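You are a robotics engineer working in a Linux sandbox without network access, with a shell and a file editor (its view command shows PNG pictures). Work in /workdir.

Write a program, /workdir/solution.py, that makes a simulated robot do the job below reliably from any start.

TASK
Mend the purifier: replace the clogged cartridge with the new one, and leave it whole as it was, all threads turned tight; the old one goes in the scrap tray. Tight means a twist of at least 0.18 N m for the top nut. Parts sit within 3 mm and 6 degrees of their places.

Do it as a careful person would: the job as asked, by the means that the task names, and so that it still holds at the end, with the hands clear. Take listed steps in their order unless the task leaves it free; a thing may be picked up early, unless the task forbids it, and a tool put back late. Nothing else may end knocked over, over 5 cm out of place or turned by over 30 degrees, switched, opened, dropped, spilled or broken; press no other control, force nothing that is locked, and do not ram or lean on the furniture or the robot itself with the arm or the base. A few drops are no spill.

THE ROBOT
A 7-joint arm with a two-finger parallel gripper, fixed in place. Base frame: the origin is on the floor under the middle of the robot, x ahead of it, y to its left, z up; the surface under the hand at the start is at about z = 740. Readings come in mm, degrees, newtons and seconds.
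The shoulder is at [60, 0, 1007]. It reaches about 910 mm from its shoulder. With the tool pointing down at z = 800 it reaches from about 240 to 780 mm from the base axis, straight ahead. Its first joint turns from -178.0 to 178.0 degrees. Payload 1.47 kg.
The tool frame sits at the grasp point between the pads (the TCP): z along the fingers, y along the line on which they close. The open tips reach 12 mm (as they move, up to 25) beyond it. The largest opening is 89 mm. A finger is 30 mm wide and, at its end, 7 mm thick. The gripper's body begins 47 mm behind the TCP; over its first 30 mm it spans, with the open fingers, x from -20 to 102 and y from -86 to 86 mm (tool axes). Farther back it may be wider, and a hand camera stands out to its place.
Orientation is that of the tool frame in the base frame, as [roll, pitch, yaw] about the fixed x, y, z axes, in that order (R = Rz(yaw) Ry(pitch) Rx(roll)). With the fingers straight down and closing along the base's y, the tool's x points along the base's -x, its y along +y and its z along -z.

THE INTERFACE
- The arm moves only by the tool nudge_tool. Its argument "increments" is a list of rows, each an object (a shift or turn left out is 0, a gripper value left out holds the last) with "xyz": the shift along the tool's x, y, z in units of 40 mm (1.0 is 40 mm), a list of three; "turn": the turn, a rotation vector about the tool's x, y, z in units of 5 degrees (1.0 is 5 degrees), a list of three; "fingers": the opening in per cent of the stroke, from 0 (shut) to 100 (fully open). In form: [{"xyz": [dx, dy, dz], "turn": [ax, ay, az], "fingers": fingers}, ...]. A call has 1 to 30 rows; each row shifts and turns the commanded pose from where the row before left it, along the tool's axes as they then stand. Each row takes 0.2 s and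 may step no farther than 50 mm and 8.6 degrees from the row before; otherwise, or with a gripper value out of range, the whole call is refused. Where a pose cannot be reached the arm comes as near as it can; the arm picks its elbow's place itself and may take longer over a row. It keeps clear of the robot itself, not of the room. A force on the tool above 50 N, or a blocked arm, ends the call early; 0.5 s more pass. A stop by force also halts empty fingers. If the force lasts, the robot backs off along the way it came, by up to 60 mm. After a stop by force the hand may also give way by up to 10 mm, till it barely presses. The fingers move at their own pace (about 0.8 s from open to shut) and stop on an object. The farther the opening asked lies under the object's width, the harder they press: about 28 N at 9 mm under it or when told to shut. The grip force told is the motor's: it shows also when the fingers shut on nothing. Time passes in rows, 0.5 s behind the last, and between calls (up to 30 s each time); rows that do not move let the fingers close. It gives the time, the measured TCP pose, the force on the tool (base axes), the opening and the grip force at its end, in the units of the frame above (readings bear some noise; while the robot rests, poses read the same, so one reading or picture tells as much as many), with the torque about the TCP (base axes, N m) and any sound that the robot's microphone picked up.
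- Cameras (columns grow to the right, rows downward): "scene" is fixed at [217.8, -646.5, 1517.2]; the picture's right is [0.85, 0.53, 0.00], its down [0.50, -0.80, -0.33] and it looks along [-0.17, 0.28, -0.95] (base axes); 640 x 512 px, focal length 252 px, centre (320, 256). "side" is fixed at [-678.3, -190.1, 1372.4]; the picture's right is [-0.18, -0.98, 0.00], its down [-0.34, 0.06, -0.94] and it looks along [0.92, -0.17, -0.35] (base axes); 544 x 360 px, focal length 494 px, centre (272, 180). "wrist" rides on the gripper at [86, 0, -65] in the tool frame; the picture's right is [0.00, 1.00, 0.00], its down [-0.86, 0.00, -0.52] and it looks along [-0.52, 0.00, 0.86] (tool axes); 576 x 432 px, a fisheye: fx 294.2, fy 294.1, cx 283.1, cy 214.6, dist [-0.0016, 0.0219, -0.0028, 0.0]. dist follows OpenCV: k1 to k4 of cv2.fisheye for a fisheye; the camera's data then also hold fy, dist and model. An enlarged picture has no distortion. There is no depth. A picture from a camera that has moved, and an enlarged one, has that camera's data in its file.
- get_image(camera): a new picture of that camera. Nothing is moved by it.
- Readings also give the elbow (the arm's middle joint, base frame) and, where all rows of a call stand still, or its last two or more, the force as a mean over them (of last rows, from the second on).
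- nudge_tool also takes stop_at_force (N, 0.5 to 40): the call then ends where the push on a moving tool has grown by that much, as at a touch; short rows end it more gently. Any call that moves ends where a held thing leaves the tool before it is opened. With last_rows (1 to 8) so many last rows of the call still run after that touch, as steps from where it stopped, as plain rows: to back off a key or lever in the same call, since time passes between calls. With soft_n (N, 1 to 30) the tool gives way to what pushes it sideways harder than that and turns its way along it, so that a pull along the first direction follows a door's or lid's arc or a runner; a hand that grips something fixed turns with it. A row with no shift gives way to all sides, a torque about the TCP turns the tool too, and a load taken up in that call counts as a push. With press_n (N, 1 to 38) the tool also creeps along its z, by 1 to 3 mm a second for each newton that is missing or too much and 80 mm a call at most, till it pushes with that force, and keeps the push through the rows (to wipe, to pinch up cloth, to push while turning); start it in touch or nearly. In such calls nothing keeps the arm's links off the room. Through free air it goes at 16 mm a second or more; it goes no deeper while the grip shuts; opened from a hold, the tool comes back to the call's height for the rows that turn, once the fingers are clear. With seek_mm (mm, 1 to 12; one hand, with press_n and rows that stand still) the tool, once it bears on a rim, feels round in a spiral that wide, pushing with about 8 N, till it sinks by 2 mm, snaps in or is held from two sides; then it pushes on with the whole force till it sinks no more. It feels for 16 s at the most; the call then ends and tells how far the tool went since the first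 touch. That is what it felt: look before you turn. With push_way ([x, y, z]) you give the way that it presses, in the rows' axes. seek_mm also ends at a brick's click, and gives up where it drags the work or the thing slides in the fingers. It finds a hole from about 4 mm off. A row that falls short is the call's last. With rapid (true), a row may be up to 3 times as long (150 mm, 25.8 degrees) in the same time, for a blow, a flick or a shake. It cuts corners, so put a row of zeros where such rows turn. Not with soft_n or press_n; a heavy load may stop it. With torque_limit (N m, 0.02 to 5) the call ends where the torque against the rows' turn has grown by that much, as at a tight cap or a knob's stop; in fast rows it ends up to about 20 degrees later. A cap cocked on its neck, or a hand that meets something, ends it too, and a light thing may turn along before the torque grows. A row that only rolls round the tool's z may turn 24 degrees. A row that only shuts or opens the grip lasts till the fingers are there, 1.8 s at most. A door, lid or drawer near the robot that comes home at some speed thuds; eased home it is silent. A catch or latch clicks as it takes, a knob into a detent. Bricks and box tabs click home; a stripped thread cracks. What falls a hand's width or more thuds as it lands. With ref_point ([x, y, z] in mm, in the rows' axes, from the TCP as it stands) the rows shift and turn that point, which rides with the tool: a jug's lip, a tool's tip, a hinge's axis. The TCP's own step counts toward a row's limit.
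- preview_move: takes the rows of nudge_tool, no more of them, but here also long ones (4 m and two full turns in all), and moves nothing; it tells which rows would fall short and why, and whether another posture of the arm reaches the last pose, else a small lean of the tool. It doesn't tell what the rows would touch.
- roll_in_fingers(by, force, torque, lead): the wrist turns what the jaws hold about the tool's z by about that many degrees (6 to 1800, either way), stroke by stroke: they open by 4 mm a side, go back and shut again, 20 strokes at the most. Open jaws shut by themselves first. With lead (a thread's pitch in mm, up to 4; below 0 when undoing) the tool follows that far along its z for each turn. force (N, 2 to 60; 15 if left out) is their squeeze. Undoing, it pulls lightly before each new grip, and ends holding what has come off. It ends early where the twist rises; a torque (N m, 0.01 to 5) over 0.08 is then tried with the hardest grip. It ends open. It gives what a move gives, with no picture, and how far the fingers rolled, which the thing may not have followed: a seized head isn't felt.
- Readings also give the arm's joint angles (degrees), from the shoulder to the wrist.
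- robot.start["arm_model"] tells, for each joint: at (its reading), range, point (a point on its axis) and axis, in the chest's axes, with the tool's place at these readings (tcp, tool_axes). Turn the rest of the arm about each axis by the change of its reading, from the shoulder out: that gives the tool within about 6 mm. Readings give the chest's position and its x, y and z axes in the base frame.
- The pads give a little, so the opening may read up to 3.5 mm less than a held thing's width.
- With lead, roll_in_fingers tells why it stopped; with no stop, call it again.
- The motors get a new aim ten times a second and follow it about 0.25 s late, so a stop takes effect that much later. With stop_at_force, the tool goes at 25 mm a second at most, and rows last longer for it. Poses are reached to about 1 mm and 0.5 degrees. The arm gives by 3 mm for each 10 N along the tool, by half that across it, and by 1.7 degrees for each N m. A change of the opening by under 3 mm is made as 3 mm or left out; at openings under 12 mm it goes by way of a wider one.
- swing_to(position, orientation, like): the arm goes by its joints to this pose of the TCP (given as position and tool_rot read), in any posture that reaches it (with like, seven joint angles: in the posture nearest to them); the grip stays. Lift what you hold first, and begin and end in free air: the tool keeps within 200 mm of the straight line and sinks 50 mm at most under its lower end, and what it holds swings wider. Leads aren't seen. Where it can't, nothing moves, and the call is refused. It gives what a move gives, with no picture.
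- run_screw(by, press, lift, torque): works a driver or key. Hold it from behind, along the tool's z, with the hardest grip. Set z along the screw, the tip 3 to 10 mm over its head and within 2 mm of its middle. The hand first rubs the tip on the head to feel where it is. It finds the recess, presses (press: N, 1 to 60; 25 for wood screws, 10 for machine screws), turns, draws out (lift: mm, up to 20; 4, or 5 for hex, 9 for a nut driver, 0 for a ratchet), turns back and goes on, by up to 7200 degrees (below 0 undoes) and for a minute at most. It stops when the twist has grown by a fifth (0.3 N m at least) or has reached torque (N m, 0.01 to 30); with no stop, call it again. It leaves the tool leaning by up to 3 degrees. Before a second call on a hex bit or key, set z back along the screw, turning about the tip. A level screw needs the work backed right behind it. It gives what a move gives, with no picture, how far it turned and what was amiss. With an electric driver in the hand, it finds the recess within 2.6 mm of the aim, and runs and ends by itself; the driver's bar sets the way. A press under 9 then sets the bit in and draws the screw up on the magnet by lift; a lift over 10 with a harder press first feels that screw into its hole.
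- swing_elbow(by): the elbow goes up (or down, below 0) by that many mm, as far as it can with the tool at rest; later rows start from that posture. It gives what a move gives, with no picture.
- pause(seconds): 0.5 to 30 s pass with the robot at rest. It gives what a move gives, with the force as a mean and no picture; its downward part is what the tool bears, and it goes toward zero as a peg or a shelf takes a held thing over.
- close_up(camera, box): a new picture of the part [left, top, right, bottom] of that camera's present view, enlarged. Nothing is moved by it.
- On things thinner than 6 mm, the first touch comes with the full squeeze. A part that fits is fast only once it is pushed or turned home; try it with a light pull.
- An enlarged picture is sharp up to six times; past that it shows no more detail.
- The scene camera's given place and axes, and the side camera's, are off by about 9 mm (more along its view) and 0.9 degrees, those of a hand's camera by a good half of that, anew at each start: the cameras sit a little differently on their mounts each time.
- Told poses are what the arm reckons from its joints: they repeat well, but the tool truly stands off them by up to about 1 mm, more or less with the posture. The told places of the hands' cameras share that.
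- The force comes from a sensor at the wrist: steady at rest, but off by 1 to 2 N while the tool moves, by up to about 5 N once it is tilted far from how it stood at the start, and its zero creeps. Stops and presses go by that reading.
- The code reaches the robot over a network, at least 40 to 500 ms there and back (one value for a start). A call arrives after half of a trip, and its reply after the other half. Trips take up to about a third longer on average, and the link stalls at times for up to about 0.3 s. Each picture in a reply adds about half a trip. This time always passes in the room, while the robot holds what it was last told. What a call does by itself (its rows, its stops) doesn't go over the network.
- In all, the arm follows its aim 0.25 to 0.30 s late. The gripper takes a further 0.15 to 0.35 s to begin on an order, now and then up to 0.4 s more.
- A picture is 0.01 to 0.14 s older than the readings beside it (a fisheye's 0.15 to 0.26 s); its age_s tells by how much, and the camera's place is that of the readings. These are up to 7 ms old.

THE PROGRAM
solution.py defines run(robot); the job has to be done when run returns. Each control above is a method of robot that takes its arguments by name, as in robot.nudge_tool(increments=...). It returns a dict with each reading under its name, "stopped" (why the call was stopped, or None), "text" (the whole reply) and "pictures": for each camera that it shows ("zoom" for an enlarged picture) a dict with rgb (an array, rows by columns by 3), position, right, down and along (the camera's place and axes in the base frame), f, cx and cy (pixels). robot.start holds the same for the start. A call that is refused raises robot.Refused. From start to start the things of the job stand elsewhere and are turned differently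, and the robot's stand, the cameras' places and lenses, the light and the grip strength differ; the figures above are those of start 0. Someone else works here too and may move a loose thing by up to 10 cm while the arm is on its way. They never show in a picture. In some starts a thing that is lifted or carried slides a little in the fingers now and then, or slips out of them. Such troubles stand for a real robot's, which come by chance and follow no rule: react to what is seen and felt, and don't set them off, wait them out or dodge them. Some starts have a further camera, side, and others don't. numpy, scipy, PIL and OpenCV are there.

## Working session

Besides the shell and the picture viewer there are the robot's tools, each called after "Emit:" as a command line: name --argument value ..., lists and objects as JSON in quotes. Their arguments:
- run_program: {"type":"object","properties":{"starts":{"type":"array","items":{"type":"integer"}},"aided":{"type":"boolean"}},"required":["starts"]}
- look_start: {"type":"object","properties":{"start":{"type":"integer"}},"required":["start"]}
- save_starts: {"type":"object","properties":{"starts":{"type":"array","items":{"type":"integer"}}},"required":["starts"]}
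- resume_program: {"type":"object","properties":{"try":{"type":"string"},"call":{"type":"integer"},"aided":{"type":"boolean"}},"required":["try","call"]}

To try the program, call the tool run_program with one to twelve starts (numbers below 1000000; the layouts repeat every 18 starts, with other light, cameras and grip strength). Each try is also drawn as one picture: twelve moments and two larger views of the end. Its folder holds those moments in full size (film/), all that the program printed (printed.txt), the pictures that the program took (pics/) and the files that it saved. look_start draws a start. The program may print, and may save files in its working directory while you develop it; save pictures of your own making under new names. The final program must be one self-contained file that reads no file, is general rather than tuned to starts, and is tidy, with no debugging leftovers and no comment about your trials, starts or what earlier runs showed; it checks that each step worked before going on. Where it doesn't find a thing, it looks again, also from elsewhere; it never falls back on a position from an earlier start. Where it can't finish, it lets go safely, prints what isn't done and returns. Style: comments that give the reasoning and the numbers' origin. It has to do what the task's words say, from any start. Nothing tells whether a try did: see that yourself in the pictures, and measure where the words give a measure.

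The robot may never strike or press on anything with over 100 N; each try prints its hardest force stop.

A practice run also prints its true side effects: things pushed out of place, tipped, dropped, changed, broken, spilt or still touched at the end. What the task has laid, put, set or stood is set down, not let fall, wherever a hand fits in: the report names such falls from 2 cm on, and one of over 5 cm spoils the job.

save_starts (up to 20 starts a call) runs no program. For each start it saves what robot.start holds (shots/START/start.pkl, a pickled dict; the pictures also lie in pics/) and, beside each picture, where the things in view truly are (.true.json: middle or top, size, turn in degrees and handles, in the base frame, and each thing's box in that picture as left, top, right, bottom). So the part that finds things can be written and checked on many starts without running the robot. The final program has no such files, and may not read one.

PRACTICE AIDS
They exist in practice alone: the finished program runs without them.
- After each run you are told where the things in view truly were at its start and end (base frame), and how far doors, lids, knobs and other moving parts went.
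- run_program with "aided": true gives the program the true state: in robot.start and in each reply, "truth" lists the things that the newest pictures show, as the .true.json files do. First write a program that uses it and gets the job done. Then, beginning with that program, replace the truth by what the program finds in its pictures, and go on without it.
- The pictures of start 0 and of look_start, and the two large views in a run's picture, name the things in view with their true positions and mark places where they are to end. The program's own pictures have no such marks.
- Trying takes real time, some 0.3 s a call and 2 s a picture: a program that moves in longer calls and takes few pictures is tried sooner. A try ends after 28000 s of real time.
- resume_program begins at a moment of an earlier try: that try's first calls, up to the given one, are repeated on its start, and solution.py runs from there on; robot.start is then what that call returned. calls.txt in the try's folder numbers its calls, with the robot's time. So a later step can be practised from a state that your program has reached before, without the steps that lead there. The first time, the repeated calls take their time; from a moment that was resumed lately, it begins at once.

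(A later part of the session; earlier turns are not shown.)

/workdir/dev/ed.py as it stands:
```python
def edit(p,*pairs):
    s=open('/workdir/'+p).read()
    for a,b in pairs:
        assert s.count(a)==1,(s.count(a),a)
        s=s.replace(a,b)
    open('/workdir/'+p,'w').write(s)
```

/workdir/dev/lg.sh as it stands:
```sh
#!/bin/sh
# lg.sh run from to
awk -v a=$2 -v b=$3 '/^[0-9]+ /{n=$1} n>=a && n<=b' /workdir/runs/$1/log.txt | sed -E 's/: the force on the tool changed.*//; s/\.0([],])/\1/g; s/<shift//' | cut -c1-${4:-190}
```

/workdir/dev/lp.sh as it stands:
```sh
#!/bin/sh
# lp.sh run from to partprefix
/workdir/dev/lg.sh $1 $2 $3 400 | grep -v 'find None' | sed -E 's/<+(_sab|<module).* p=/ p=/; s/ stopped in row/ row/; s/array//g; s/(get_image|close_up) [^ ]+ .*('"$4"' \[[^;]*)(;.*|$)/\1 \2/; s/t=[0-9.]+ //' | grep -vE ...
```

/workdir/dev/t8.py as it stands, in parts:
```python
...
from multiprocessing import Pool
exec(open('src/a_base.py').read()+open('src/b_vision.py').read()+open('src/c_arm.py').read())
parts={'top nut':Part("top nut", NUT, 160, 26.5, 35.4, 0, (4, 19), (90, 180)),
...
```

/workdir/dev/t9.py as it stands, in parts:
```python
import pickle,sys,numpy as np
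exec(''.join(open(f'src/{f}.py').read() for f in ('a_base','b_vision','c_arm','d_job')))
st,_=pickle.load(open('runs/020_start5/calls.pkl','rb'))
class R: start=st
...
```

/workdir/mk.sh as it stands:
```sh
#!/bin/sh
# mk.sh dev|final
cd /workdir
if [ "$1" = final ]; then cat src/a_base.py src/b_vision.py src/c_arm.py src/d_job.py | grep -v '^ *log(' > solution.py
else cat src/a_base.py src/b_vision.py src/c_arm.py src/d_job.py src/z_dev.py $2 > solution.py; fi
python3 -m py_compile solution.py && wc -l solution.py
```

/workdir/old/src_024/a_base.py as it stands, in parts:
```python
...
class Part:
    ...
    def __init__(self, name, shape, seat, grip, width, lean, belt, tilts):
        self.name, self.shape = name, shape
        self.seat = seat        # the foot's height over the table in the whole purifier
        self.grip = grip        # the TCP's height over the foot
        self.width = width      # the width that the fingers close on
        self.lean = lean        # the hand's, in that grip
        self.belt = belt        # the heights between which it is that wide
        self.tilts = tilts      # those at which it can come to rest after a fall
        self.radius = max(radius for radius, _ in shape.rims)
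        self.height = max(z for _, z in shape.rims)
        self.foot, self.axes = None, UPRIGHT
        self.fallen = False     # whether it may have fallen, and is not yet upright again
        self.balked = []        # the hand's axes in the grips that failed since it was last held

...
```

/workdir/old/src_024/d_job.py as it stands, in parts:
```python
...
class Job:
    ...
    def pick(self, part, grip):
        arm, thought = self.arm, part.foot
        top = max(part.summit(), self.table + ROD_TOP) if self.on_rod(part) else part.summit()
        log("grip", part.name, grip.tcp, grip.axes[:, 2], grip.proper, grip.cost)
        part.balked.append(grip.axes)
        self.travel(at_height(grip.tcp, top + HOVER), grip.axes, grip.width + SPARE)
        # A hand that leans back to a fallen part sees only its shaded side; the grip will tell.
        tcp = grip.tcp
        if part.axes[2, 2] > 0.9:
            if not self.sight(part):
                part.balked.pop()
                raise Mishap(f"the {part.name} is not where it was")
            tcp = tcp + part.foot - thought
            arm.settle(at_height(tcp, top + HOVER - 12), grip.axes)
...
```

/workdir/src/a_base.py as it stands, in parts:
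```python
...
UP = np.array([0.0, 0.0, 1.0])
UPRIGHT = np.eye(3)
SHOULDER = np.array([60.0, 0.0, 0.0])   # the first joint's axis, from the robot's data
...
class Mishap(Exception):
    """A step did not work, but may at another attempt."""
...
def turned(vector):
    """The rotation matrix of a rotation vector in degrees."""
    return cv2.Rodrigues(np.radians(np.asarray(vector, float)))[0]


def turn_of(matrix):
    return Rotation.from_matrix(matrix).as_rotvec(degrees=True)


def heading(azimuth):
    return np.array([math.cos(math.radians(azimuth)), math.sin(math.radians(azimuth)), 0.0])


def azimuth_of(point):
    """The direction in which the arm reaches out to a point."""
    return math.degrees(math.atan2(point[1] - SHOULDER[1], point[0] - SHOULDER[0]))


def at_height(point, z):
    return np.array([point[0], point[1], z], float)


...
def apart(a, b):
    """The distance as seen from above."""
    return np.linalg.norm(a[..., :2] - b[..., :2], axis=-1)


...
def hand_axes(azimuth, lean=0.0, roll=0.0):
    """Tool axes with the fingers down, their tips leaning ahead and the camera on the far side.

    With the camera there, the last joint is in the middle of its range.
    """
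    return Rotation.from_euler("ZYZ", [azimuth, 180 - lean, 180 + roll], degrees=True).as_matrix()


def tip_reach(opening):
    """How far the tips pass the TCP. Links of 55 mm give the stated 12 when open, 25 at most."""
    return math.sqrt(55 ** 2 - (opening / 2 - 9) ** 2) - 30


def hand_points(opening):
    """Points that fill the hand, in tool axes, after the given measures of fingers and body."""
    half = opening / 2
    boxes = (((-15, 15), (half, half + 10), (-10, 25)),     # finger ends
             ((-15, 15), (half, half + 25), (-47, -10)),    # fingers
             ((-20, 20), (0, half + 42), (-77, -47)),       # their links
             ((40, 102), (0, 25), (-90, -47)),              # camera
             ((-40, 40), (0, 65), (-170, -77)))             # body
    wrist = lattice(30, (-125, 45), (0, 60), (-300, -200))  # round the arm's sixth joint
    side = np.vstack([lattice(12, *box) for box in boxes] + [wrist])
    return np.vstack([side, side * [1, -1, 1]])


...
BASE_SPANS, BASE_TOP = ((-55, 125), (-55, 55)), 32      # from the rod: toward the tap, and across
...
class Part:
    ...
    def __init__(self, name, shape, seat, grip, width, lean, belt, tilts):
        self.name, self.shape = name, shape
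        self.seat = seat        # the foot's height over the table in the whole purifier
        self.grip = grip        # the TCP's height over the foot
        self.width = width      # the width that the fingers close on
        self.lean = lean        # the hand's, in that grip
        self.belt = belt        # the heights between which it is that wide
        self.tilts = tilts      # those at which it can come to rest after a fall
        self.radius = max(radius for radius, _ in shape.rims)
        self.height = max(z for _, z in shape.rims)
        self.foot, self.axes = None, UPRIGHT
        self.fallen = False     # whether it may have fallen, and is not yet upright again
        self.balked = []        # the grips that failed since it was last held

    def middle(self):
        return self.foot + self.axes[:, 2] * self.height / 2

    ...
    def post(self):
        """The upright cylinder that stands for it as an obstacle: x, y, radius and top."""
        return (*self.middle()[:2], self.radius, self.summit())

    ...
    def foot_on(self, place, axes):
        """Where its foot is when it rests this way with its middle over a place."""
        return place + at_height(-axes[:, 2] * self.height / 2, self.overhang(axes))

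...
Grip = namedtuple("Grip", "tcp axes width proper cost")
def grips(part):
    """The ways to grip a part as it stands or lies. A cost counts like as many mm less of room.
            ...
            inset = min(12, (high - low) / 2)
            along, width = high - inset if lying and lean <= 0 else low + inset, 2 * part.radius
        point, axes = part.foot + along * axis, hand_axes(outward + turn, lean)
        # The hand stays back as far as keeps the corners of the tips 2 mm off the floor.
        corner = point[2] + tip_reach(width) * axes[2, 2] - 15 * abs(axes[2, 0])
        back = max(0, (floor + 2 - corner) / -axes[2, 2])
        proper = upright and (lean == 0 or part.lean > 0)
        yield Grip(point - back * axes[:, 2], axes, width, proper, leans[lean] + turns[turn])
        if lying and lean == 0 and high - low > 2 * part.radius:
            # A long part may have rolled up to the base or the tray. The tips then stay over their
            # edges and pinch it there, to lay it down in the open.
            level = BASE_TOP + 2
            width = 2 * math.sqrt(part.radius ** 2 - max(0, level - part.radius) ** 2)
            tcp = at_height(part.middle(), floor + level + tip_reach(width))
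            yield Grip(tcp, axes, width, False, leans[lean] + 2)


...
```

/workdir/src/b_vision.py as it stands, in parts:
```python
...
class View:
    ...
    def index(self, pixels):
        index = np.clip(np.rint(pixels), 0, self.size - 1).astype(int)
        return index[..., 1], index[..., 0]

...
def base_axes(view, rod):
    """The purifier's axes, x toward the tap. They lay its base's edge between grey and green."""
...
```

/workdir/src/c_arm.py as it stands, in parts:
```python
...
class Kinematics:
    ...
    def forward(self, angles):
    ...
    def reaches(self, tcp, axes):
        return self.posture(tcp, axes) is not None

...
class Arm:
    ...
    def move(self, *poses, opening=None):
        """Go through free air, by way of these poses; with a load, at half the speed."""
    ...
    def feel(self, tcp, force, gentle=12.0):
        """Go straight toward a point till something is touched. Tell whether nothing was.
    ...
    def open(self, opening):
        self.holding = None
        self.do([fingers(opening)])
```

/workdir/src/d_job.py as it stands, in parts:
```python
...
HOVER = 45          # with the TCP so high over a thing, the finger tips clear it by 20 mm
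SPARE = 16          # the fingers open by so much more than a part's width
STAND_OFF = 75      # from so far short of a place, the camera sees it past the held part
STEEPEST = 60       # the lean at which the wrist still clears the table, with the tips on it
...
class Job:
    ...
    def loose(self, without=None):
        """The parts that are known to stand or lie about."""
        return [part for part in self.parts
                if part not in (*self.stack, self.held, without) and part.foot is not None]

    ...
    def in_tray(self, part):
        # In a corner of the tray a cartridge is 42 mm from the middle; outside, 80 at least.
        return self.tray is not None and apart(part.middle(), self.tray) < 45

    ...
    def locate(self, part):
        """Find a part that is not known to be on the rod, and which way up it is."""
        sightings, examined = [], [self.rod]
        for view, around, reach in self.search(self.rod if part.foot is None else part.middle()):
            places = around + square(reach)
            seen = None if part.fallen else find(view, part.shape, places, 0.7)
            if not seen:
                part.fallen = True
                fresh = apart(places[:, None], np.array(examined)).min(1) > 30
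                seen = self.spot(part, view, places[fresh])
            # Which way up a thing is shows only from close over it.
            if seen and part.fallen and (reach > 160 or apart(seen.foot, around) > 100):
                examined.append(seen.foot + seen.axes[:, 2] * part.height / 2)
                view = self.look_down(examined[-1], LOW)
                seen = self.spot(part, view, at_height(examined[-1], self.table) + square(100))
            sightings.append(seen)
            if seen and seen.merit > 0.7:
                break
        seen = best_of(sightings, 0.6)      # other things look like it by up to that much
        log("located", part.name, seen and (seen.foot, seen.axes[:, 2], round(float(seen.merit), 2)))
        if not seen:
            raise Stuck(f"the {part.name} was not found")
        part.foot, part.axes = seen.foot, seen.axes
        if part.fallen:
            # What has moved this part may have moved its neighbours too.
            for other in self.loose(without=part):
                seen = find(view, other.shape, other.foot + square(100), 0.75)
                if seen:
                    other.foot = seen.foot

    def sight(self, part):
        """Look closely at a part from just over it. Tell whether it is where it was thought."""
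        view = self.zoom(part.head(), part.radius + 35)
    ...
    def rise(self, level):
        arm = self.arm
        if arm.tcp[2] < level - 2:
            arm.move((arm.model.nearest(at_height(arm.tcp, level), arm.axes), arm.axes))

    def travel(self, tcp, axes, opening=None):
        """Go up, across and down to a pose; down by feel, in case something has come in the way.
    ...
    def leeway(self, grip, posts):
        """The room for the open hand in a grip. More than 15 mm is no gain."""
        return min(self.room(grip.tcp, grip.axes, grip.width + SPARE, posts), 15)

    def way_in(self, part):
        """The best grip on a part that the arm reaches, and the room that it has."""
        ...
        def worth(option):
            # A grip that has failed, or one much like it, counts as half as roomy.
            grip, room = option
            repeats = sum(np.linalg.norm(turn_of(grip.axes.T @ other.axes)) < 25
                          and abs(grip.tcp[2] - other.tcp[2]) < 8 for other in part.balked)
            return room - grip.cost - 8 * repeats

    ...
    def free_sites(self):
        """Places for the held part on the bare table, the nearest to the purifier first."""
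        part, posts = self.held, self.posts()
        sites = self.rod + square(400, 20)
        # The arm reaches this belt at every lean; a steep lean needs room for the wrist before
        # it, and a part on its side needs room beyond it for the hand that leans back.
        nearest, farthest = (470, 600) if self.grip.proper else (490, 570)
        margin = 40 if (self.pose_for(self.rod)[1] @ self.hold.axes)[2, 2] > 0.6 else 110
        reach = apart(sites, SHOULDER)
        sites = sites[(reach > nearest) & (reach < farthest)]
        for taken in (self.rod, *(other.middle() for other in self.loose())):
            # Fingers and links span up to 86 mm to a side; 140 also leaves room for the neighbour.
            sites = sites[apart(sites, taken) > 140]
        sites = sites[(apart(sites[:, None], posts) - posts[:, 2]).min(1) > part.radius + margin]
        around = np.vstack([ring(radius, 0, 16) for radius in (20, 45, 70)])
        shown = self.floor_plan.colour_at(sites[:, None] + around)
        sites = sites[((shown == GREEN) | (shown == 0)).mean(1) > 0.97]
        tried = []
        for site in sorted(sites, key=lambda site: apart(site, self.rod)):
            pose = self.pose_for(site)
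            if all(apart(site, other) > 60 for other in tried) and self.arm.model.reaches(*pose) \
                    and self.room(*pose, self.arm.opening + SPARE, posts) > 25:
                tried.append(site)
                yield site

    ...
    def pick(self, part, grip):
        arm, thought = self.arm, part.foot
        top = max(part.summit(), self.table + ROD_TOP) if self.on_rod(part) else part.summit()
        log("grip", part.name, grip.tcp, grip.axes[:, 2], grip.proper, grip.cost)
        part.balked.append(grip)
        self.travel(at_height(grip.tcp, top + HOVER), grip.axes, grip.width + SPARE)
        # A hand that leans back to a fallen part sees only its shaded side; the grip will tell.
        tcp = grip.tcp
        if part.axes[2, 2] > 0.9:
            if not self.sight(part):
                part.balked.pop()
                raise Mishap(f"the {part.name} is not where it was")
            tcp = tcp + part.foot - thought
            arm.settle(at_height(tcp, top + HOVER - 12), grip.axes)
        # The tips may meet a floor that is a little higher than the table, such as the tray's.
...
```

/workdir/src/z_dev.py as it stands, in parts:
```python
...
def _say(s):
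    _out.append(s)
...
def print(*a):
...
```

```bash
cd /workdir && grep -c SABOT runs/025_*/log.txt; dev/lp.sh 025_start12 88 135 'clogg' | cut -c1-180; dev/lp.sh 025_start12 135 392 'clogg' | grep -E 'grip|!!|row|located|close<' | cut -c1-150
```

```text
runs/025_start1/log.txt:0
runs/025_start12/log.txt:2
runs/025_start15/log.txt:0
runs/025_start2/log.txt:0
runs/025_start5/log.txt:0
runs/025_start8/log.txt:1
88 feel<travel<pick<f p=[519.4, -90.4, 834.5] F=[0.5, -0.2, 0.4] w=62.0   
89 feel<pick<f p=[519.5, -90.7, 796.3] F=[0.5, 0.1, 0.2] w=62.0   
90 close<pick<f p=[519.6, -90.7, 796.5] F=[0.4, -0.2, 0.1] w=44.0   
91 feel<pick<f p=[519.2, -90.1, 802.1] F=[0.2, 0, -0.8] w=44.0   
  SABOTAGE shallow grip held
93 move<travel<f p=[519.4, -90.6, 977.7] F=[0.1, -0.4, -0.8] w=44.0   
94 move<travel<f p=[352.4, -404.9, 977.7] F=[0.3, -0.1, -0.8] w=44.0   
95 feel<travel<f p=[375.9, -438.1, 976.8] F=[0.4, -0.4, -0.7] w=44.0   
96 feel<travel<f p=[376.2, -437.8, 831.5] F=[0.3, -0.2, -0.9] w=44.0   
97 feel<f p=[376.7, -437.7, 796.6] F=[-0.4, 0.3, 2.6] w=44.0   
!! clogged cartridge: laid against base on purpose
103 get_image clogg [377, -438, 765] T90
106 get_image clogg [377, -438, 765] T90
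109 feel<travel<look_down<search<locate p=[391.5, -449.2, 1168.7] F=[0.5, -0.2, 0.2] w=88.8   
110 get_image clogg [377, -438, 765] T90
113 feel<travel<look_down<locate<take p=[355, -408, 998.9] F=[0, -0.3, 0] w=88.8   
114 get_image clogg [377, -438, 765] T90
  located clogged cartridge (([ 350.1, -466.1,  763.9]), ([0.7, 0.7, 0. ]), 0.9)
  grip clogged cartridge [ 357.3 -458.9  767.9] [ 0.3  0.3 -0.9] False 9
115 move<travel<pick<take p=[352.3, -405.1, 999] F=[0, -0.1, 0.4] w=88.8   
117 move<travel<pick<take p=[331.4, -419.5, 949] F=[0.4, -0.3, 0.1] w=66.0   
118 feel<travel<pick<take p=[357.5, -459.1, 948.9] F=[0, -0.5, -0.3] w=66.0   
119 feel<travel<pick<take p=[356.7, -458.8, 834] F=[0.3, -0.5, -0.2] w=66.0   
120 feel<pick<take p=[357.5, -459, 795.4] F=[-0.9, 0.1, 1.7] w=66.0 row 4
!! clogged cartridge: the fingers met something on their way to the clogged cartridge
130 get_image clogg [377, -438, 765] T90
  located clogged cartridge (([ 403.7, -412.6,  763.9]), ([-0.7, -0.7,  0. ]), 0.87)
  grip clogged cartridge [ 376.9 -439.5  796.2] [-0. -0. -1.] False 8
131 move<travel<pick<take p=[353.5, -405.4, 999.6] F=[0.3, -0.4, -0.4] w=88.8   
132 move<travel<pick<take p=[352.2, -405.5, 948.7] F=[0.4, -0.3, 0.2] w=62.8   
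133 feel<travel<pick<take p=[376.9, -438.8, 949.1] F=[0.4, -0.3, -0.2] w=62.8   
134 feel<travel<pick<take p=[376.6, -440.1, 855.8] F=[-1.1, 0.9, 0.7] w=62.8 row 5
!! clogged cartridge: something is in the hand's way
  located clogged cartridge (([ 403.9, -412.2,  763.9]), ([-0.7, -0.7,  0. ]), 0.92)
  grip clogged cartridge [ 357.1 -459.4  768.2] [ 0.4  0.4 -0.9] False 0
144 feel<pick<take p=[357, -459.8, 796.6] F=[-0.2, -0.2, 1.3] w=65.6 row 5
!! clogged cartridge: the fingers met something on their way to the clogged cartridge
  located clogged cartridge (([ 403.9, -412.6,  763.9]), ([-0.7, -0.7,  0. ]), 0.93)
  grip clogged cartridge [ 377.1 -439.6  796.2] [-0. -0. -1.] False 8
153 feel<travel<pick<take p=[376.8, -439.5, 855.9] F=[0.1, -0.4, -0.4] w=62.8 row 4
!! clogged cartridge: something is in the hand's way
  located clogged cartridge (([ 349.9, -466. ,  763.9]), ([0.7, 0.7, 0. ]), 0.86)
  grip clogged cartridge [ 357.1 -458.9  767.9] [ 0.3  0.3 -0.9] False 9
164 feel<pick<take p=[357.3, -460.3, 796.5] F=[-0.1, -0.2, 1] w=65.6 row 4
!! clogged cartridge: the fingers met something on their way to the clogged cartridge
  located clogged cartridge (([ 350.2, -466.2,  763.9]), ([0.7, 0.7, 0. ]), 0.91)
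  located housing (([ 428.7, -341.5,  739. ]), ([0., 0., 1.]), 1.0)
  grip housing [ 428.7 -341.5  839. ] [ 0.4 -0.3 -0.9] True 0.00
184 close<pick<take p=[429, -341.2, 839.6] F=[1.1, 0.4, 2.5] w=71.2   
194 feel<lower<set_down<put_aside<f p=[470.2, -319.5, 839.7] F=[-0.2, -0.2, 0.5] w=71.2 row 17
  located clogged cartridge (([ 403.9, -412.8,  763.9]), ([-0.7, -0.7,  0. ]), 0.91)
  grip clogged cartridge [ 358.7 -458.1  763.9] [-0. -0. -1.] False 6
206 feel<pick<take p=[359.5, -458.2, 791.8] F=[0.5, 0.9, 2.4] w=65.6 row 4
!! clogged cartridge: the fingers met something on their way to the clogged cartridge
  located clogged cartridge (([ 403.5, -412.3,  763.9]), ([-0.7, -0.7,  0. ]), 0.87)
  grip clogged cartridge [ 356.9 -459.6  768.2] [ 0.4  0.4 -0.9] False 0
216 feel<pick<take p=[357.6, -459.6, 796.6] F=[-0.3, -0.2, 1.5] w=65.6 row 4
!! clogged cartridge: the fingers met something on their way to the clogged cartridge
  located clogged cartridge (([ 350. , -466.4,  763.9]), ([0.7, 0.7, 0. ]), 0.94)
  grip clogged cartridge [ 376.8 -439.4  796.2] [ 0.  0. -1.] False 8
226 feel<travel<pick<take p=[376.7, -439.3, 856.4] F=[-1.2, 2, 1.8] w=62.8 row 4
!! clogged cartridge: something is in the hand's way
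  located clogged cartridge (([ 403.7, -412.5,  763.9]), ([-0.7, -0.7,  0. ]), 0.89)
  located housing (([ 469.3, -320.4,  739. ]), ([0., 0., 1.]), 1.0)
  grip housing [ 469.3 -320.4  839. ] [ 0.4 -0.3 -0.9] True 0.00
247 close<pick<take p=[469.5, -320.8, 839.4] F=[-0.4, -1, 2.5] w=71.2   
257 feel<lower<set_down<put_aside<f p=[469.6, -322.9, 839.7] F=[0.1, -0.6, 0.6] w=71.2 row 18
  located clogged cartridge (([ 403.5, -412.1,  763.9]), ([-0.7, -0.7,  0. ]), 0.92)
  located housing (([ 468.3, -323.3,  739. ]), ([0., 0., 1.]), 1.0)
  grip housing [ 468.3 -323.3  839. ] [ 0.4 -0.3 -0.9] True 0.00
275 close<pick<take p=[467.6, -322.6, 838.8] F=[0.2, -0.3, -0.2] w=71.2   
285 feel<lower<set_down<put_aside<f p=[468.4, -320.4, 838.6] F=[0.3, -0.5, 0.3] w=71.2 row 18
  located clogged cartridge (([ 403.7, -412.3,  763.9]), ([-0.7, -0.7,  0. ]), 0.98)
  located housing (([ 468. , -321.4,  739. ]), ([0., 0., 1.]), 1.0)
  grip housing [ 468.  -321.4  839. ] [ 0.4 -0.3 -0.9] True 0.00
!! housing: the housing is not where it was
  located housing (([ 475.3, -268.9,  739. ]), ([0., 0., 1.]), 0.95)
  grip housing [ 475.3 -268.9  839. ] [ 0.4 -0.3 -0.9] True 0.00
312 close<pick<take p=[475.1, -268.7, 839.9] F=[0.7, -1, -0.1] w=72.0   
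322 feel<lower<set_down<put_aside<f p=[468.3, -321, 839.7] F=[0.6, -0.7, -0.1] w=72.0 row 18
  located clogged cartridge (([ 403.8, -412.3,  763.9]), ([-0.7, -0.7,  0. ]), 0.92)
  located housing (([ 467.8, -322.1,  739. ]), ([0., 0., 1.]), 1.0)
  grip housing [ 467.8 -322.1  839. ] [ 0.4 -0.3 -0.9] True 0.00
340 close<pick<take p=[468.6, -322.6, 839.8] F=[-0.2, -1.2, 2.8] w=72.0   
350 feel<lower<set_down<put_aside<f p=[470.5, -322.5, 840.1] F=[0.4, -0.8, 0.5] w=72.0 row 17
  located clogged cartridge (([ 403.6, -412.2,  763.9]), ([-0.7, -0.7,  0. ]), 0.94)
  located housing (([ 469.1, -323.5,  739. ]), ([0., 0., 1.]), 1.0)
  grip housing [ 469.1 -323.5  839. ] [ 0.4 -0.3 -0.9] True 0.00
368 close<pick<take p=[468.6, -323.2, 839] F=[0.4, -0.4, 0.2] w=72.0   
378 feel<lower<set_down<put_aside<f p=[469.8, -321.1, 839] F=[0.2, -0.4, 0] w=72.0 row 18
  located clogged cartridge (([ 349.9, -466.3,  763.9]), ([0.7, 0.7, 0. ]), 0.88)
  grip clogged cartridge [ 376.6 -439.3  796.2] [ 0.  0. -1.] False 8
390 feel<travel<pick<take p=[375.9, -439.3, 853.3] F=[0.4, -0.7, 0.3] w=62.4 row 5
!! clogged cartridge: something is in the hand's way
!! Stopped: the clogged cartridge could not be moved. Not done: scrap the clogged cartridge, fit the new cartridge, fit the pressure plate, fit the ho
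```

```bash
cd /workdir && PYTHONPATH=dev python3 - <<'E'
from ed import edit
edit('src/a_base.py',
("""        if lying and lean == 0 and high - low > 2 * part.radius:
            # A long part may have rolled up to the base or the tray. The tips then stay over their
            # edges and pinch it there, to lay it down in the open.
            level = BASE_TOP + 2
            width = 2 * math.sqrt(part.radius ** 2 - max(0, level - part.radius) ** 2)
            tcp = at_height(part.middle(), floor + level + tip_reach(width))
            yield Grip(tcp, axes, width, False, leans[lean] + 2)
""","""        if lying and lean == 0 and high - low > width:
            # A long part may have rolled up to the base or the tray. A hand that is tipped aside
            # gets one finger tip over their edge, and can lay the part down in the open.
            for tipped in (axes @ turned([side, 0, 0]) for side in (-30, 30)):
                tcp = part.middle() - (tip_reach(width) - 5) * tipped[:, 2]
                yield Grip(tcp, tipped, width, False, leans[lean] + 2)
"""),
("""             ((-20, 20), (0, half + 42), (-77, -47)),       # their links
""","""             ((-20, 20), (0, half / 2 + 64), (-77, -47)),   # their links, which swing half as far
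"""),
("        self.balked = []        # the grips that failed since it was last held","        self.balked = []        # the hand's axes in the grips that failed since it was last held"))
edit('src/d_job.py',
("""            # A grip that has failed, or one much like it, counts as half as roomy.
            grip, room = option
            repeats = sum(np.linalg.norm(turn_of(grip.axes.T @ other.axes)) < 25
                          and abs(grip.tcp[2] - other.tcp[2]) < 8 for other in part.balked)
""","""            # A grip that has failed, or one much like it, counts as half as roomy.
            grip, room = option
            repeats = sum(np.linalg.norm(turn_of(grip.axes.T @ axes)) < 25 for axes in part.balked)
"""),
("        part.balked.append(grip)\n","        part.balked.append(grip.axes)\n"),
("""        for other in self.loose(without=part):
            if self.leeway(grip, np.array([other.post()])) < 0 and not self.in_tray(other) \\
                    and self.way_in(other)[1] > room + 3:
                return other
        return None
""","""        for other in self.loose(without=part):
            near = apart(other.middle(), part.middle()) < SPACING - 10 and not self.in_tray(other)
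            if near and self.leeway(grip, np.array([other.post()])) < 0 \\
                    and self.way_in(other)[1] > room + 3:
                return other
        return None
"""),
("""            # Fingers and links span up to 86 mm to a side; 140 also leaves room for the neighbour.
            sites = sites[apart(sites, taken) > 140]
""","""            sites = sites[apart(sites, taken) > SPACING]
"""),
("""STAND_OFF = 75 ""","""SPACING = 140       # the hand spans 86 mm to a side; this also leaves room for a neighbour's width
STAND_OFF = 75 """),
("""        self.travel(at_height(grip.tcp, top + HOVER), grip.axes, grip.width + SPARE)
""","""        # The way in is straight down, or aslant as the fingers are if the hand is tipped aside.
        slant = UP - grip.axes[:, 1] * grip.axes[2, 1]
        hover = grip.tcp + slant / slant[2] * (top + HOVER - grip.tcp[2])
        self.travel(hover, grip.axes, grip.width + SPARE)
"""))
E
time python3 dev/t9.py
cat > dev/t10.py <<'E'
import pickle,sys,numpy as np
exec(''.join(open(f'src/{f}.py').read() for f in ('a_base','b_vision','c_arm','d_job')))
np.set_printoptions(precision=2,suppress=True)
st,_=pickle.load(open('runs/020_start5/calls.pkl','rb'))
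class R: start=st
job=Job(R); job.rod=np.array([658.,0,740]); job.base_axes=turned([0,0,-90]); job.tray=np.array([658.,290,744])
for part in (job.new,job.housing):
  order=[job.new,job.plate,job.housing,job.nut]; job.stack=order[:order.index(part)]
  for c,d in [((658-56-part.radius,y),90) for y in (40,0,-50,-100)]+[((658,56+part.radius),0),((658-60-part.radius,290),90),((658,290-68-part.radius),0)]:
    part.axes=turned(90*heading(d+90)); part.foot=part.foot_on(np.r_[c,740],part.axes); part.balked=[]
    out=[]
    for k in range(3):
        g,r=job.way_in(part); part.balked.append(g.axes); out.append(f'{g.axes[:,2]} c{g.cost} r{r:.0f}')
    print(part.name[:5],c,d,*out,sep=' | ')
E
python3 dev/t10.py
```

```text
top nut 0 room>0 0.88  >-5 0.90 unreachable 0.00
top nut 90 room>0 0.80  >-5 0.88 unreachable 0.00
top nut 180 room>0 1.00  >-5 1.00 unreachable 0.00
pressure plate 0 room>0 0.93  >-5 1.00 unreachable 0.00
pressure plate 124.5 room>0 0.70  >-5 0.82 unreachable 0.00
pressure plate 180 room>0 0.98  >-5 1.00 unreachable 0.00
new cartridge 0 room>0 1.00  >-5 1.00 unreachable 0.00
new cartridge 90 room>0 0.82  >-5 0.90 unreachable 0.00
housing 0 room>0 1.00  >-5 1.00 unreachable 0.00
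housing 90 room>0 0.98  >-5 1.00 unreachable 0.00
housing 180 room>0 1.00  >-5 1.00 unreachable 0.00
new c | (577.1, 40) | 90 | [ 0.5  -0.   -0.87] c8 r3 | [-0.   -0.5  -0.87] c0 r-12 | [ 0.5  -0.   -0.87] c8 r3
new c | (577.1, 0) | 90 | [ 0.5   0.   -0.87] c8 r3 | [ 0.   -0.5  -0.87] c0 r-12 | [ 0.5   0.   -0.87] c8 r3
new c | (577.1, -50) | 90 | [-0.   -0.5  -0.87] c0 r-12 | [ 0.  0. -1.] c6 r-10 | [-0.   -0.5  -0.87] c0 r-12
new c | (577.1, -100) | 90 | [ 0.5  -0.   -0.87] c8 r3 | [-0.   -0.5  -0.87] c0 r-11 | [ 0.5  -0.   -0.87] c8 r3
new c | (658, 80.9) | 0 | [ 0.   -0.5  -0.87] c8 r3 | [ 0.   -0.5  -0.87] c8 r3 | [-0.26 -0.   -0.97] c3 r-11
new c | (573.1, 290) | 90 | [ 0.5  -0.   -0.87] c8 r11 | [ 0.5  -0.   -0.87] c8 r11 | [ 0.5  -0.   -0.87] c8 r11
new c | (658, 197.1) | 0 | [ 0.    0.5  -0.87] c8 r11 | [ 0.    0.5  -0.87] c8 r11 | [ 0.    0.5  -0.87] c8 r11
housi | (566, 40) | 90 | [ 0.5   0.   -0.87] c8 r15 | [ 0.5   0.   -0.87] c8 r15 | [-0.  0. -1.] c6 r-0
housi | (566, 0) | 90 | [ 0.5  -0.   -0.87] c8 r15 | [ 0.5  -0.   -0.87] c8 r15 | [ 0.5  -0.   -0.87] c8 r15
housi | (566, -50) | 90 | [ 0.5  -0.   -0.87] c8 r15 | [ 0.5  -0.   -0.87] c8 r15 | [ 0.5  -0.   -0.87] c8 r15
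housi | (566, -100) | 90 | [ 0.5  -0.   -0.87] c8 r15 | [ 0.5  -0.   -0.87] c8 r15 | [ 0.5  -0.   -0.87] c8 r15
housi | (658, 92) | 0 | [ 0.   -0.5  -0.87] c8 r15 | [ 0.   -0.5  -0.87] c8 r15 | [ 0.   -0.5  -0.87] c8 r15
housi | (562, 290) | 90 | [ 0.5  -0.   -0.87] c8 r15 | [ 0.5  -0.   -0.87] c8 r15 | [ 0.5  -0.   -0.87] c8 r15
housi | (658, 186) | 0 | [-0.    0.5  -0.87] c8 r15 | [-0.    0.5  -0.87] c8 r15 | [-0.    0.5  -0.87] c8 r15
real	1m10.852s
user	1m4.274s
sys	0m0.407s
```

```bash
cd /workdir && cat > dev/t11.py <<'E'
exec(open('dev/t10.py').read().split('for part in')[0])
part=job.new; job.stack=[]
part.axes=turned(90*heading(180)); part.foot=part.foot_on(np.r_[577.1,-50,740],part.axes)
posts=job.posts(without=part)
for g in grips(part):
    pts=(g.tcp+hand_points(g.width+SPARE)@g.axes.T)[:,None]
    d=np.maximum(apart(pts,posts)-posts[:,2],pts[...,2]-posts[:,3]); i,j=np.unravel_index(d.argmin(),d.shape)
    print(g.axes[:,2],g.axes[:,0],g.cost,round(d.min(),1),hand_points(g.width+SPARE)[i],posts[j],job.arm.model.reaches(g.tcp,g.axes))
E
python3 dev/t11.py
```

```text
[-0.   -0.5  -0.87] [ 0.    0.87 -0.5 ] 0 -12.0 [ 5.   32.9  13.33] [615.   -23.86  17.   772.  ] True
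[-0.   -0.26 -0.97] [ 0.    0.97 -0.26] 3 -11.9 [ 5.  32.9 25. ] [615.   -23.86  17.   772.  ] True
[ 0.  0. -1.] [0. 1. 0.] 6 -10.0 [ 5.   32.9  13.33] [615.   -23.86  17.   772.  ] True
[ 0.5  -0.   -0.87] [0. 1. 0.] 8 3.0 [-15.   32.9  25. ] [615.   -46.14  17.   772.  ] False
[-0.5   0.   -0.87] [0. 1. 0.] 8 -15.2 [ 5.   42.9  13.33] [615.   -46.14  17.   772.  ] True
[ 0.    0.42 -0.91] [0.   0.91 0.42] 9 -11.9 [ 5.   32.9  13.33] [615.   -68.43  17.   772.  ] True
[ 0.    0.71 -0.71] [0.   0.71 0.71] 12 -11.8 [-15.    32.9    1.67] [615.   -90.71  17.   772.  ] True
```

```bash
cd /workdir && cat > dev/t12.py <<'E'
exec(open('dev/t10.py').read().split('for part in')[0])
m=job.arm.model; print(m.limits.T)
import types
src=open('src/c_arm.py').read()
def trace(tcp,axes):
    angles = np.array([azimuth_of(tcp), 10, 0, 70, 0, 60, 0], float)
    ease = np.array([1, 1, 0.3, 1, 1, 1, 1])
    for k in range(60):
        place, turn, points, joints = m.forward(angles)
        miss = np.r_[tcp - place, 300 * np.radians(turn_of(axes @ turn.T))]
        if k%4==0 or np.linalg.norm(miss)<.2: print(k,angles.round(0),round(np.linalg.norm(miss),1), apart(points[5], SHOULDER).round())
        if np.linalg.norm(miss)<.2: return
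        slopes = np.r_[np.cross(joints, place - points).T, 300 * joints.T] * ease
        damped = slopes @ slopes.T + 100 * np.eye(6)
        change = np.degrees(slopes.T @ np.linalg.solve(damped, miss))
        change *= ease * min(1, 15 / np.abs(change).max())
        angles = np.clip(angles + change, *m.limits.T)
ax=hand_axes(90)@turned([-30,0,0]); print(ax[:,2]); 
if ax[0,2]<0: ax=hand_axes(90)@turned([30,0,0])
trace(np.array([568,-50,780.]),ax)
E
python3 dev/t12.py
```

```text
[[-175. -116. -175.   -3. -175.  -95. -200.]
 [ 175.  118.  175.  181.  175.  178.  200.]]
[ 0.5  -0.   -0.87]
0 [-6. 10.  0. 70.  0. 60.  0.] 719.3 426.0
4 [ -6.  -6.  -0. 125.   8.  25. -50.] 390.9 360.0
8 [  -2.    8.    0.  142.   33.   -1. -110.] 107.5 333.0
12 [  -8.   21.   13.  132.   84.   -6. -170.] 14.0 380.0
16 [  -8.   23.   12.  125.  112.   -6. -200.] 11.5 410.0
20 [  -7.   23.   11.  125.  112.   -6. -200.] 9.6 410.0
24 [  -7.   23.   10.  125.  112.   -5. -200.] 6.4 409.0
28 [  -6.   23.   10.  125.  111.   -5. -200.] 4.5 409.0
32 [  -6.   23.   10.  125.  111.   -5. -200.] 3.1 408.0
36 [  -6.   23.   10.  125.  111.   -5. -200.] 2.2 408.0
40 [  -6.   23.    9.  125.  111.   -5. -200.] 1.6 408.0
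44 [  -6.   23.    9.  125.  111.   -5. -200.] 1.2 408.0
48 [  -6.   23.    9.  125.  111.   -5. -200.] 0.8 408.0
52 [  -5.   23.    9.  125.  111.   -5. -200.] 0.6 408.0
56 [  -5.   23.    9.  126.  111.   -5. -200.] 0.4 408.0
```

```bash
cd /workdir && cat > dev/x5.py <<'E'

# sabotage: lay long parts tight against the base, the tray or a neighbour
_shift = Job.shift
def _sab_shift(job, part, deliver):
    arm = job.arm
    if not hasattr(job, 'rng'):
        job.rng = np.random.default_rng(int(abs(job.robot.start['pictures']['scene']['position'][0]) * 10) + 3)
        job.kinds = list(job.rng.permutation(['base', 'tray', 'near']))
    rng = job.rng
    todo = [job.kinds and (part is job.old or part in (job.new, job.housing) and deliver == job.thread_on)]
    def f(part):
        if todo[0]:
            todo[0] = False
            kind = job.kinds.pop()
            for _, site in zip(range(12), job.free_sites()):
                az = azimuth_of(site); ax = hand_axes(az, -15)
                p = part.foot_on(site + 2 * UP, ax @ job.hold.axes) - ax @ job.hold.foot
                far = site + heading(az) * 100
                ps = job.posts()
                if (apart(far[None], ps) - ps[:, 2]).min() > 70 and all(arm.model.reaches(*q) for q in ((p, ax), (at_height(p, 1000), ax))) and job.room(p, ax, 88, ps) > 20:
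                    break
            else:
                _say('  SABOTAGE no site')
                return deliver(part)
            _say(f'  SABOTAGE {part.name} {kind} {site}')
            job.travel(p, ax)
            arm.open(88); arm.move((p + 160 * UP, arm.axes))
            job.held = None; part.foot = site; part.axes = UPRIGHT; part.fallen = True
            job.locate(part)
            if abs(part.axes[2, 2]) > 0.5: raise Mishap('dropped on purpose, not lying')
            bx, by = job.base_axes[:, 0], job.base_axes[:, 1]
            if by @ (job.rod - SHOULDER) > 0: by = -by
            if kind == 'base': c, d, away = job.rod + by * (57.5 + part.radius) + bx * rng.uniform(-20, 80), bx, by
            elif kind == 'tray': c, d, away = job.tray + by * (60 + part.radius), bx, by
            else:
                others = [o for o in job.loose(without=part) if not job.in_tray(o) and apart(o.foot, SHOULDER) < 620]
                o = max(others, key=lambda o: o.height)
                for a in azimuth_of(o.foot) + rng.permutation(np.arange(90, 271, 15)):
                    away = heading(a); c = o.foot + away * (o.radius + part.radius + (22 if o.height > 50 else 3)); d = heading(a + 90)
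                    ps = job.posts(without=part); ps = ps[apart(ps, o.foot) > 1]
                    if (apart(c[None], ps) - ps[:, 2]).min() > 75 and 440 < apart(c, SHOULDER) < 640: break
            c = at_height(c, job.table + part.radius)
            grip = [g for g in grips(part) if abs(g.cost - 8) < 1e-6 and arm.model.reaches(g.tcp, g.axes)][0]
            job.pick(part, grip)
            _say('  SABOTAGE tipped grip held')
            a = math.degrees(math.atan2(d[1], d[0])); out = azimuth_of(c)
            ax = hand_axes(out + (a - out + 90) % 180 - 90)
            ax = min((ax @ turned([s, 0, 0]) for s in (-30, 30)), key=lambda m: m[:, 2] @ away)
            tcp = c - (tip_reach(grip.width) - 5) * ax[:, 2]
            job.travel(tcp - 70 * ax[:, 2], ax)
            arm.feel(tcp - 1 * UP, 4); arm.open(arm.opening + 8)
            job.held = None; part.foot = at_height(c, job.table); part.axes = UPRIGHT
            arm.move((arm.tcp - 70 * ax[:, 2], arm.axes))
            job.rise(job.table + 230)
            raise Mishap('laid against ' + kind + ' on purpose')
        deliver(part)
    _shift(job, part, f)
Job.shift = _sab_shift
E
./mk.sh dev dev/x5.py
```

```text
1561 solution.py
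```

Emit:
run_program --starts '[1,2,5,8,12,15]' --aided true

```text
start 1: the program ran to its end; ended at 1415 s after 419 calls; force stops 0; side effects: none; picture: runs/026_start1/film.png
truly, at the start (base frame, mm): new cartridge middle [231.0, -473.0, 778.0], turned 99.0 degrees; pressure plate middle [394.0, -607.0, 866.0], turned -135.0 degrees; filter housing middle [394.0, -607.0, 836.0], turned -135.0 degrees; top nut middle [394.0, -607.0, 910.0], turned -135.0 degrees; clogged cartridge middle [394.0, -607.0, 818.0], turned -135.0 degrees; scrap tray top [600.0, -402.0, 744.0], turned -135.0 degrees
truly, at the end (base frame, mm): new cartridge middle [394.0, -607.0, 818.0], turned 108.0 degrees; pressure plate middle [394.0, -608.0, 866.0], turned -135.0 degrees; filter housing middle [394.0, -607.0, 836.0], turned -99.0 degrees; top nut middle [394.0, -607.0, 910.0], turned -167.0 degrees; clogged cartridge middle [599.0, -403.0, 782.0], turned 65.0 degrees; scrap tray top [600.0, -402.0, 744.0], turned -135.0 degrees
[94] clogged cartridge: something is in the hand's way
[191] new cartridge: laid against base on purpose
[320] housing: laid against tray on purpose
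[419] The purifier is mended.
calls 419, real 2088 s

start 2: the program ran to its end; ended at 1234 s after 383 calls; force stops 0; side effects: none; picture: runs/026_start2/film.png
truly, at the start (base frame, mm): new cartridge middle [673.0, -275.0, 778.0], turned -101.0 degrees; pressure plate middle [658.0, -50.0, 866.0], turned -90.0 degrees; filter housing middle [658.0, -50.0, 836.0], turned -90.0 degrees; top nut middle [658.0, -50.0, 910.0], turned -90.0 degrees; clogged cartridge middle [658.0, -50.0, 818.0], turned -90.0 degrees; scrap tray top [658.0, 240.0, 744.0], turned -90.0 degrees; purifier base middle [668.0, -100.0, 825.0], turned -90.0 degrees
truly, at the end (base frame, mm): new cartridge middle [659.0, -50.0, 818.0], turned -148.0 degrees; pressure plate middle [658.0, -51.0, 866.0], turned -82.0 degrees; filter housing middle [657.0, -50.0, 836.0], turned 2.0 degrees; top nut middle [658.0, -50.0, 910.0], turned -120.0 degrees; clogged cartridge middle [658.0, 239.0, 782.0], turned 78.0 degrees; scrap tray top [658.0, 240.0, 744.0], turned -90.0 degrees; purifier base middle [668.0, -100.0, 825.0], turned -90.0 degrees
[95] clogged cartridge: something is in the hand's way
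[178] new cartridge: laid against near on purpose
[189] housing: the housing is not where it was
[305] housing: it slipped out of the fingers
[383] The purifier is mended.
calls 383, real 1868 s

start 5: the program ran to its end; ended at 442 s after 98 calls; force stops 0; side effects: purifier housing on the floor; picture: runs/026_start5/film.png
truly, at the start (base frame, mm): new cartridge middle [713.0, -331.0, 778.0], turned -122.0 degrees; pressure plate middle [658.0, 0.0, 866.0], turned -90.0 degrees; filter housing middle [658.0, 0.0, 836.0], turned -90.0 degrees; top nut middle [658.0, 0.0, 910.0], turned -90.0 degrees; clogged cartridge middle [658.0, 0.0, 818.0], turned -90.0 degrees; scrap tray top [658.0, 290.0, 744.0], turned -90.0 degrees
truly, at the end (base frame, mm): new cartridge middle [713.0, -331.0, 778.0], turned -122.0 degrees; pressure plate middle [658.0, 0.0, 866.0], turned -90.0 degrees; filter housing middle [508.0, 438.0, 36.0], turned 62.0 degrees; top nut middle [535.0, 98.0, 750.0], turned 177.0 degrees; clogged cartridge middle [658.0, 0.0, 818.0], turned -90.0 degrees; scrap tray top [658.0, 290.0, 744.0], turned -90.0 degrees
[28] top nut: it slipped out of the fingers
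[72] housing: it slipped out of the fingers
[98] Stopped: the housing was not found. Not done: take off the housing, take off the pressure plate, scrap the clogged cartridge, fit the new cartridge, fit the pressure plate, fit the housing, fit the top nut, check the result.
calls 98, real 622 s

start 8: the program ran to its end; ended at 1605 s after 443 calls; force stops 0; side effects: none; picture: runs/026_start8/film.png
truly, at the start (base frame, mm): new cartridge middle [503.0, -534.0, 778.0], turned 144.0 degrees; pressure plate middle [608.0, -250.0, 866.0], turned -90.0 degrees; filter housing middle [608.0, -250.0, 836.0], turned -90.0 degrees; top nut middle [608.0, -250.0, 910.0], turned -90.0 degrees; clogged cartridge middle [608.0, -250.0, 818.0], turned -90.0 degrees; scrap tray top [608.0, 40.0, 744.0], turned -90.0 degrees
truly, at the end (base frame, mm): new cartridge middle [608.0, -250.0, 818.0], turned -168.0 degrees; pressure plate middle [607.0, -250.0, 866.0], turned -90.0 degrees; filter housing middle [609.0, -250.0, 836.0], turned -69.0 degrees; top nut middle [608.0, -250.0, 910.0], turned -176.0 degrees; clogged cartridge middle [607.0, 42.0, 782.0], turned 50.0 degrees; scrap tray top [609.0, 41.0, 744.0], turned -90.0 degrees; purifier base middle [618.0, -300.0, 825.0], turned -90.0 degrees
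[100] clogged cartridge: laid against tray on purpose
[113] clogged cartridge: the fingers met something on their way to the clogged cartridge
[198] new cartridge: laid against near on purpose
[318] housing: laid against base on purpose
[443] The purifier is mended.
calls 443, real 2288 s

start 12: the program ran to its end; ended at 458 s after 115 calls; force stops 0; side effects: none; picture: runs/026_start12/film.png
truly, at the start (base frame, mm): new cartridge middle [245.0, -629.0, 778.0], turned 10.0 degrees; pressure plate middle [430.0, -501.0, 866.0], turned -135.0 degrees; filter housing middle [430.0, -501.0, 836.0], turned -135.0 degrees; top nut middle [430.0, -501.0, 910.0], turned -135.0 degrees; clogged cartridge middle [430.0, -501.0, 818.0], turned -135.0 degrees; scrap tray top [635.0, -296.0, 744.0], turned -135.0 degrees; purifier base middle [401.0, -543.0, 825.0], turned -135.0 degrees
truly, at the end (base frame, mm): new cartridge middle [245.0, -629.0, 778.0], turned 10.0 degrees; pressure plate middle [149.0, -502.0, 750.0], turned -161.0 degrees; filter housing middle [429.0, -341.0, 804.0], turned -124.0 degrees; top nut middle [289.0, -461.0, 750.0], turned -140.0 degrees; clogged cartridge middle [372.0, -435.0, 765.0], turned 135.0 degrees; scrap tray top [635.0, -296.0, 744.0], turned -135.0 degrees; purifier base middle [401.0, -543.0, 825.0], turned -135.0 degrees; scrap tray middle [635.0, -296.0, 752.0], turned -135.0 degrees; leaflet middle [699.0, -636.0, 873.0], turned -151.0 degrees
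[101] clogged cartridge: laid against base on purpose
[115] Stopped: there is no free place for the clogged cartridge. Not done: scrap the clogged cartridge, fit the new cartridge, fit the pressure plate, fit the housing, fit the top nut, check the result.
calls 115, real 654 s

start 15: the program ran to its end; ended at 1501 s after 305 calls; force stops 0; side effects: none; picture: runs/026_start15/film.png
truly, at the start (base frame, mm): new cartridge middle [773.0, 265.0, 778.0], turned 136.0 degrees; pressure plate middle [607.0, 395.0, 866.0], turned -45.0 degrees; filter housing middle [607.0, 395.0, 836.0], turned -45.0 degrees; top nut middle [607.0, 395.0, 910.0], turned -45.0 degrees; clogged cartridge middle [607.0, 395.0, 818.0], turned -45.0 degrees; scrap tray top [402.0, 600.0, 744.0], turned -45.0 degrees
truly, at the end (base frame, mm): new cartridge middle [607.0, 395.0, 818.0], turned 91.0 degrees; pressure plate middle [607.0, 394.0, 866.0], turned -49.0 degrees; filter housing middle [607.0, 395.0, 836.0], turned -16.0 degrees; top nut middle [607.0, 395.0, 910.0], turned -175.0 degrees; clogged cartridge middle [403.0, 600.0, 782.0], turned -19.0 degrees; scrap tray top [402.0, 600.0, 744.0], turned -45.0 degrees
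[166] housing: laid against tray on purpose
[258] top nut: it is no longer between the fingers
[305] The purifier is mended.
calls 305, real 2317 s
```

```bash
cd /workdir && dev/lp.sh 026_start5 20 80 '(top n|filte)' | cut -c1-170
```

```text
20 twist<unscrew<pick<take p=[659.3, -1, 939.9] F=[-0.2, -0.3, -0.7] w=36.0 it has come off its thread and is still held  
  roll -710.00 5
21 close<pick<take p=[659.2, -1, 939.6] F=[-0.1, 0, -0.5] w=36.0   
22 feel<pick<take p=[658.9, -0.9, 945.6] F=[-0.3, 0, -0.9] w=36.0   
25 move<travel<carry<put_aside<f p=[466, 68.7, 950.3] F=[0.1, -0.1, -0.6] w=36.0   
26 get_image top n [466, 69, 933] T1
27 move<travel<carry<set_down<put_aside p=[539.4, 80.3, 949.8] F=[0, 0.1, -0.7] w=36.0   
28 feel<travel<carry<set_down<put_aside p=[538.8, 80.2, 844.6] F=[0, -0.3, -0.7] w=21.6 row 5: the held thing left the tool; the commanded pose is now the measured one  
!! top nut: it slipped out of the fingers
33 get_image top n [648, 102, 750]
36 feel<travel<look_down<locate<take p=[607.3, 95.2, 1000.5] F=[-0.2, 0.4, -0.3] w=88.6   
37 get_image top n [648, 102, 750]
  located top nut (([648.9, 101.5, 740. ]), ([0., 0., 1.]), 0.99)
  grip top nut [648.9 101.5 766.5] [ 0.  0. -1.] True 4.00
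38 move<travel<pick<take p=[552.4, 85.4, 1000.7] F=[-0.4, 0.4, -0.2] w=88.6   
39 move<travel<pick<take p=[552.9, 85.5, 950.1] F=[-0.1, 0.1, -0.2] w=51.5   
40 feel<travel<pick<take p=[648.3, 101.5, 949] F=[-0.1, 0.2, -0.6] w=51.5   
41 feel<travel<pick<take p=[649.4, 101, 804.9] F=[-0.4, 0.4, -0.3] w=51.5   
42 close_up top n [648, 102, 750]
43 move<settle<pick<take p=[648.6, 101.5, 792.9] F=[-0.2, 0.3, -0.4] w=51.5   
44 feel<pick<take p=[649, 101.6, 766.6] F=[-0.3, 0.2, -0.6] w=51.5   
45 close<pick<take p=[649.1, 101.6, 766.8] F=[-0.2, 0, -0.5] w=35.3   
46 feel<pick<take p=[649.1, 101.8, 772.1] F=[-0.3, 0.2, -0.6] w=35.3   
48 move<travel<carry<put_aside<f p=[464.7, 68, 949.3] F=[0, 0.2, -0.8] w=34.9   
49 get_image top n [463, 68, 933] T1
50 move<travel<carry<set_down<put_aside p=[539, 80, 950.3] F=[-0.2, 0.3, -0.4] w=34.9   
51 feel<travel<carry<set_down<put_aside p=[539.1, 80, 802] F=[-0.1, 0.1, -0.5] w=34.9   
52 feel<lower<set_down<put_aside<f p=[538.9, 80.3, 766.2] F=[-0.3, -0.1, 0.2] w=34.9 row 18
  gap top nut -0.65
55 close_up top n [537, 81, 750]
  grip housing [659.   -0.1 872. ] [ 0.5 -0.  -0.9] True 0.00
57 move<travel<pick<take p=[659, 0.1, 956] F=[-0.1, 0.2, -0.6] w=87.8   
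58 close_up top n [537, 81, 750]
59 move<settle<pick<take p=[658.8, -1, 943.7] F=[-0.4, 0.4, -0.8] w=87.8   
60 move<settle<pick<take p=[659.2, 0, 944.8] F=[-0.3, 0.1, -0.5] w=87.8   
61 feel<pick<take p=[659.8, -0.2, 870.9] F=[-0.3, 0.3, -0.7] w=87.8   
62 close<pick<take p=[659.9, -0.4, 871.2] F=[-0.2, 0.4, -0.8] w=72.0   
63 feel<pick<take p=[660.2, -0.4, 878.3] F=[-0.2, 0.3, 0.9] w=72.0   
64 move<draw_off<pick<take p=[659.2, -0.5, 1017.4] F=[-0.4, 0.2, -1.7] w=72.0   
65 close_up top n [537, 81, 750]
  hold housing: same d=[-1.4 -0.6  2.7] tip=0.0 m=0.38 | moved d=[-3.3 -0.7  6.3] tip=0.2 m=0.87
66 move<draw_off<pick<take p=[659.3, -0.5, 1024.9] F=[-0.1, 0.1, -2.1] w=72.0   
67 close_up top n [537, 81, 750]
  hold housing: same d=[ 0.1 -0.  -0.2] tip=0.0 m=0.85 | moved d=[-0.1 -0.  -0.3] tip=-0.1 m=0.86
69 move<travel<carry<put_aside<f p=[446.8, -101.3, 1026.9] F=[-0.3, 0.4, -1.7] w=72.0   
70 get_image top n [537, 81, 750]
71 move<travel<carry<set_down<put_aside p=[519.3, -120.9, 1026.6] F=[-0.1, 0.2, -1.9] w=72.0   
72 feel<travel<carry<set_down<put_aside p=[519.3, -121.5, 974.1] F=[-0.4, 0.5, -0.8] w=25.9 row 4: the held thing left the tool; the commanded pose is now the measured on
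!! housing: it slipped out of the fingers
76 get_image top n [535, 98, 750]
79 get_image top n [535, 98, 750]
```

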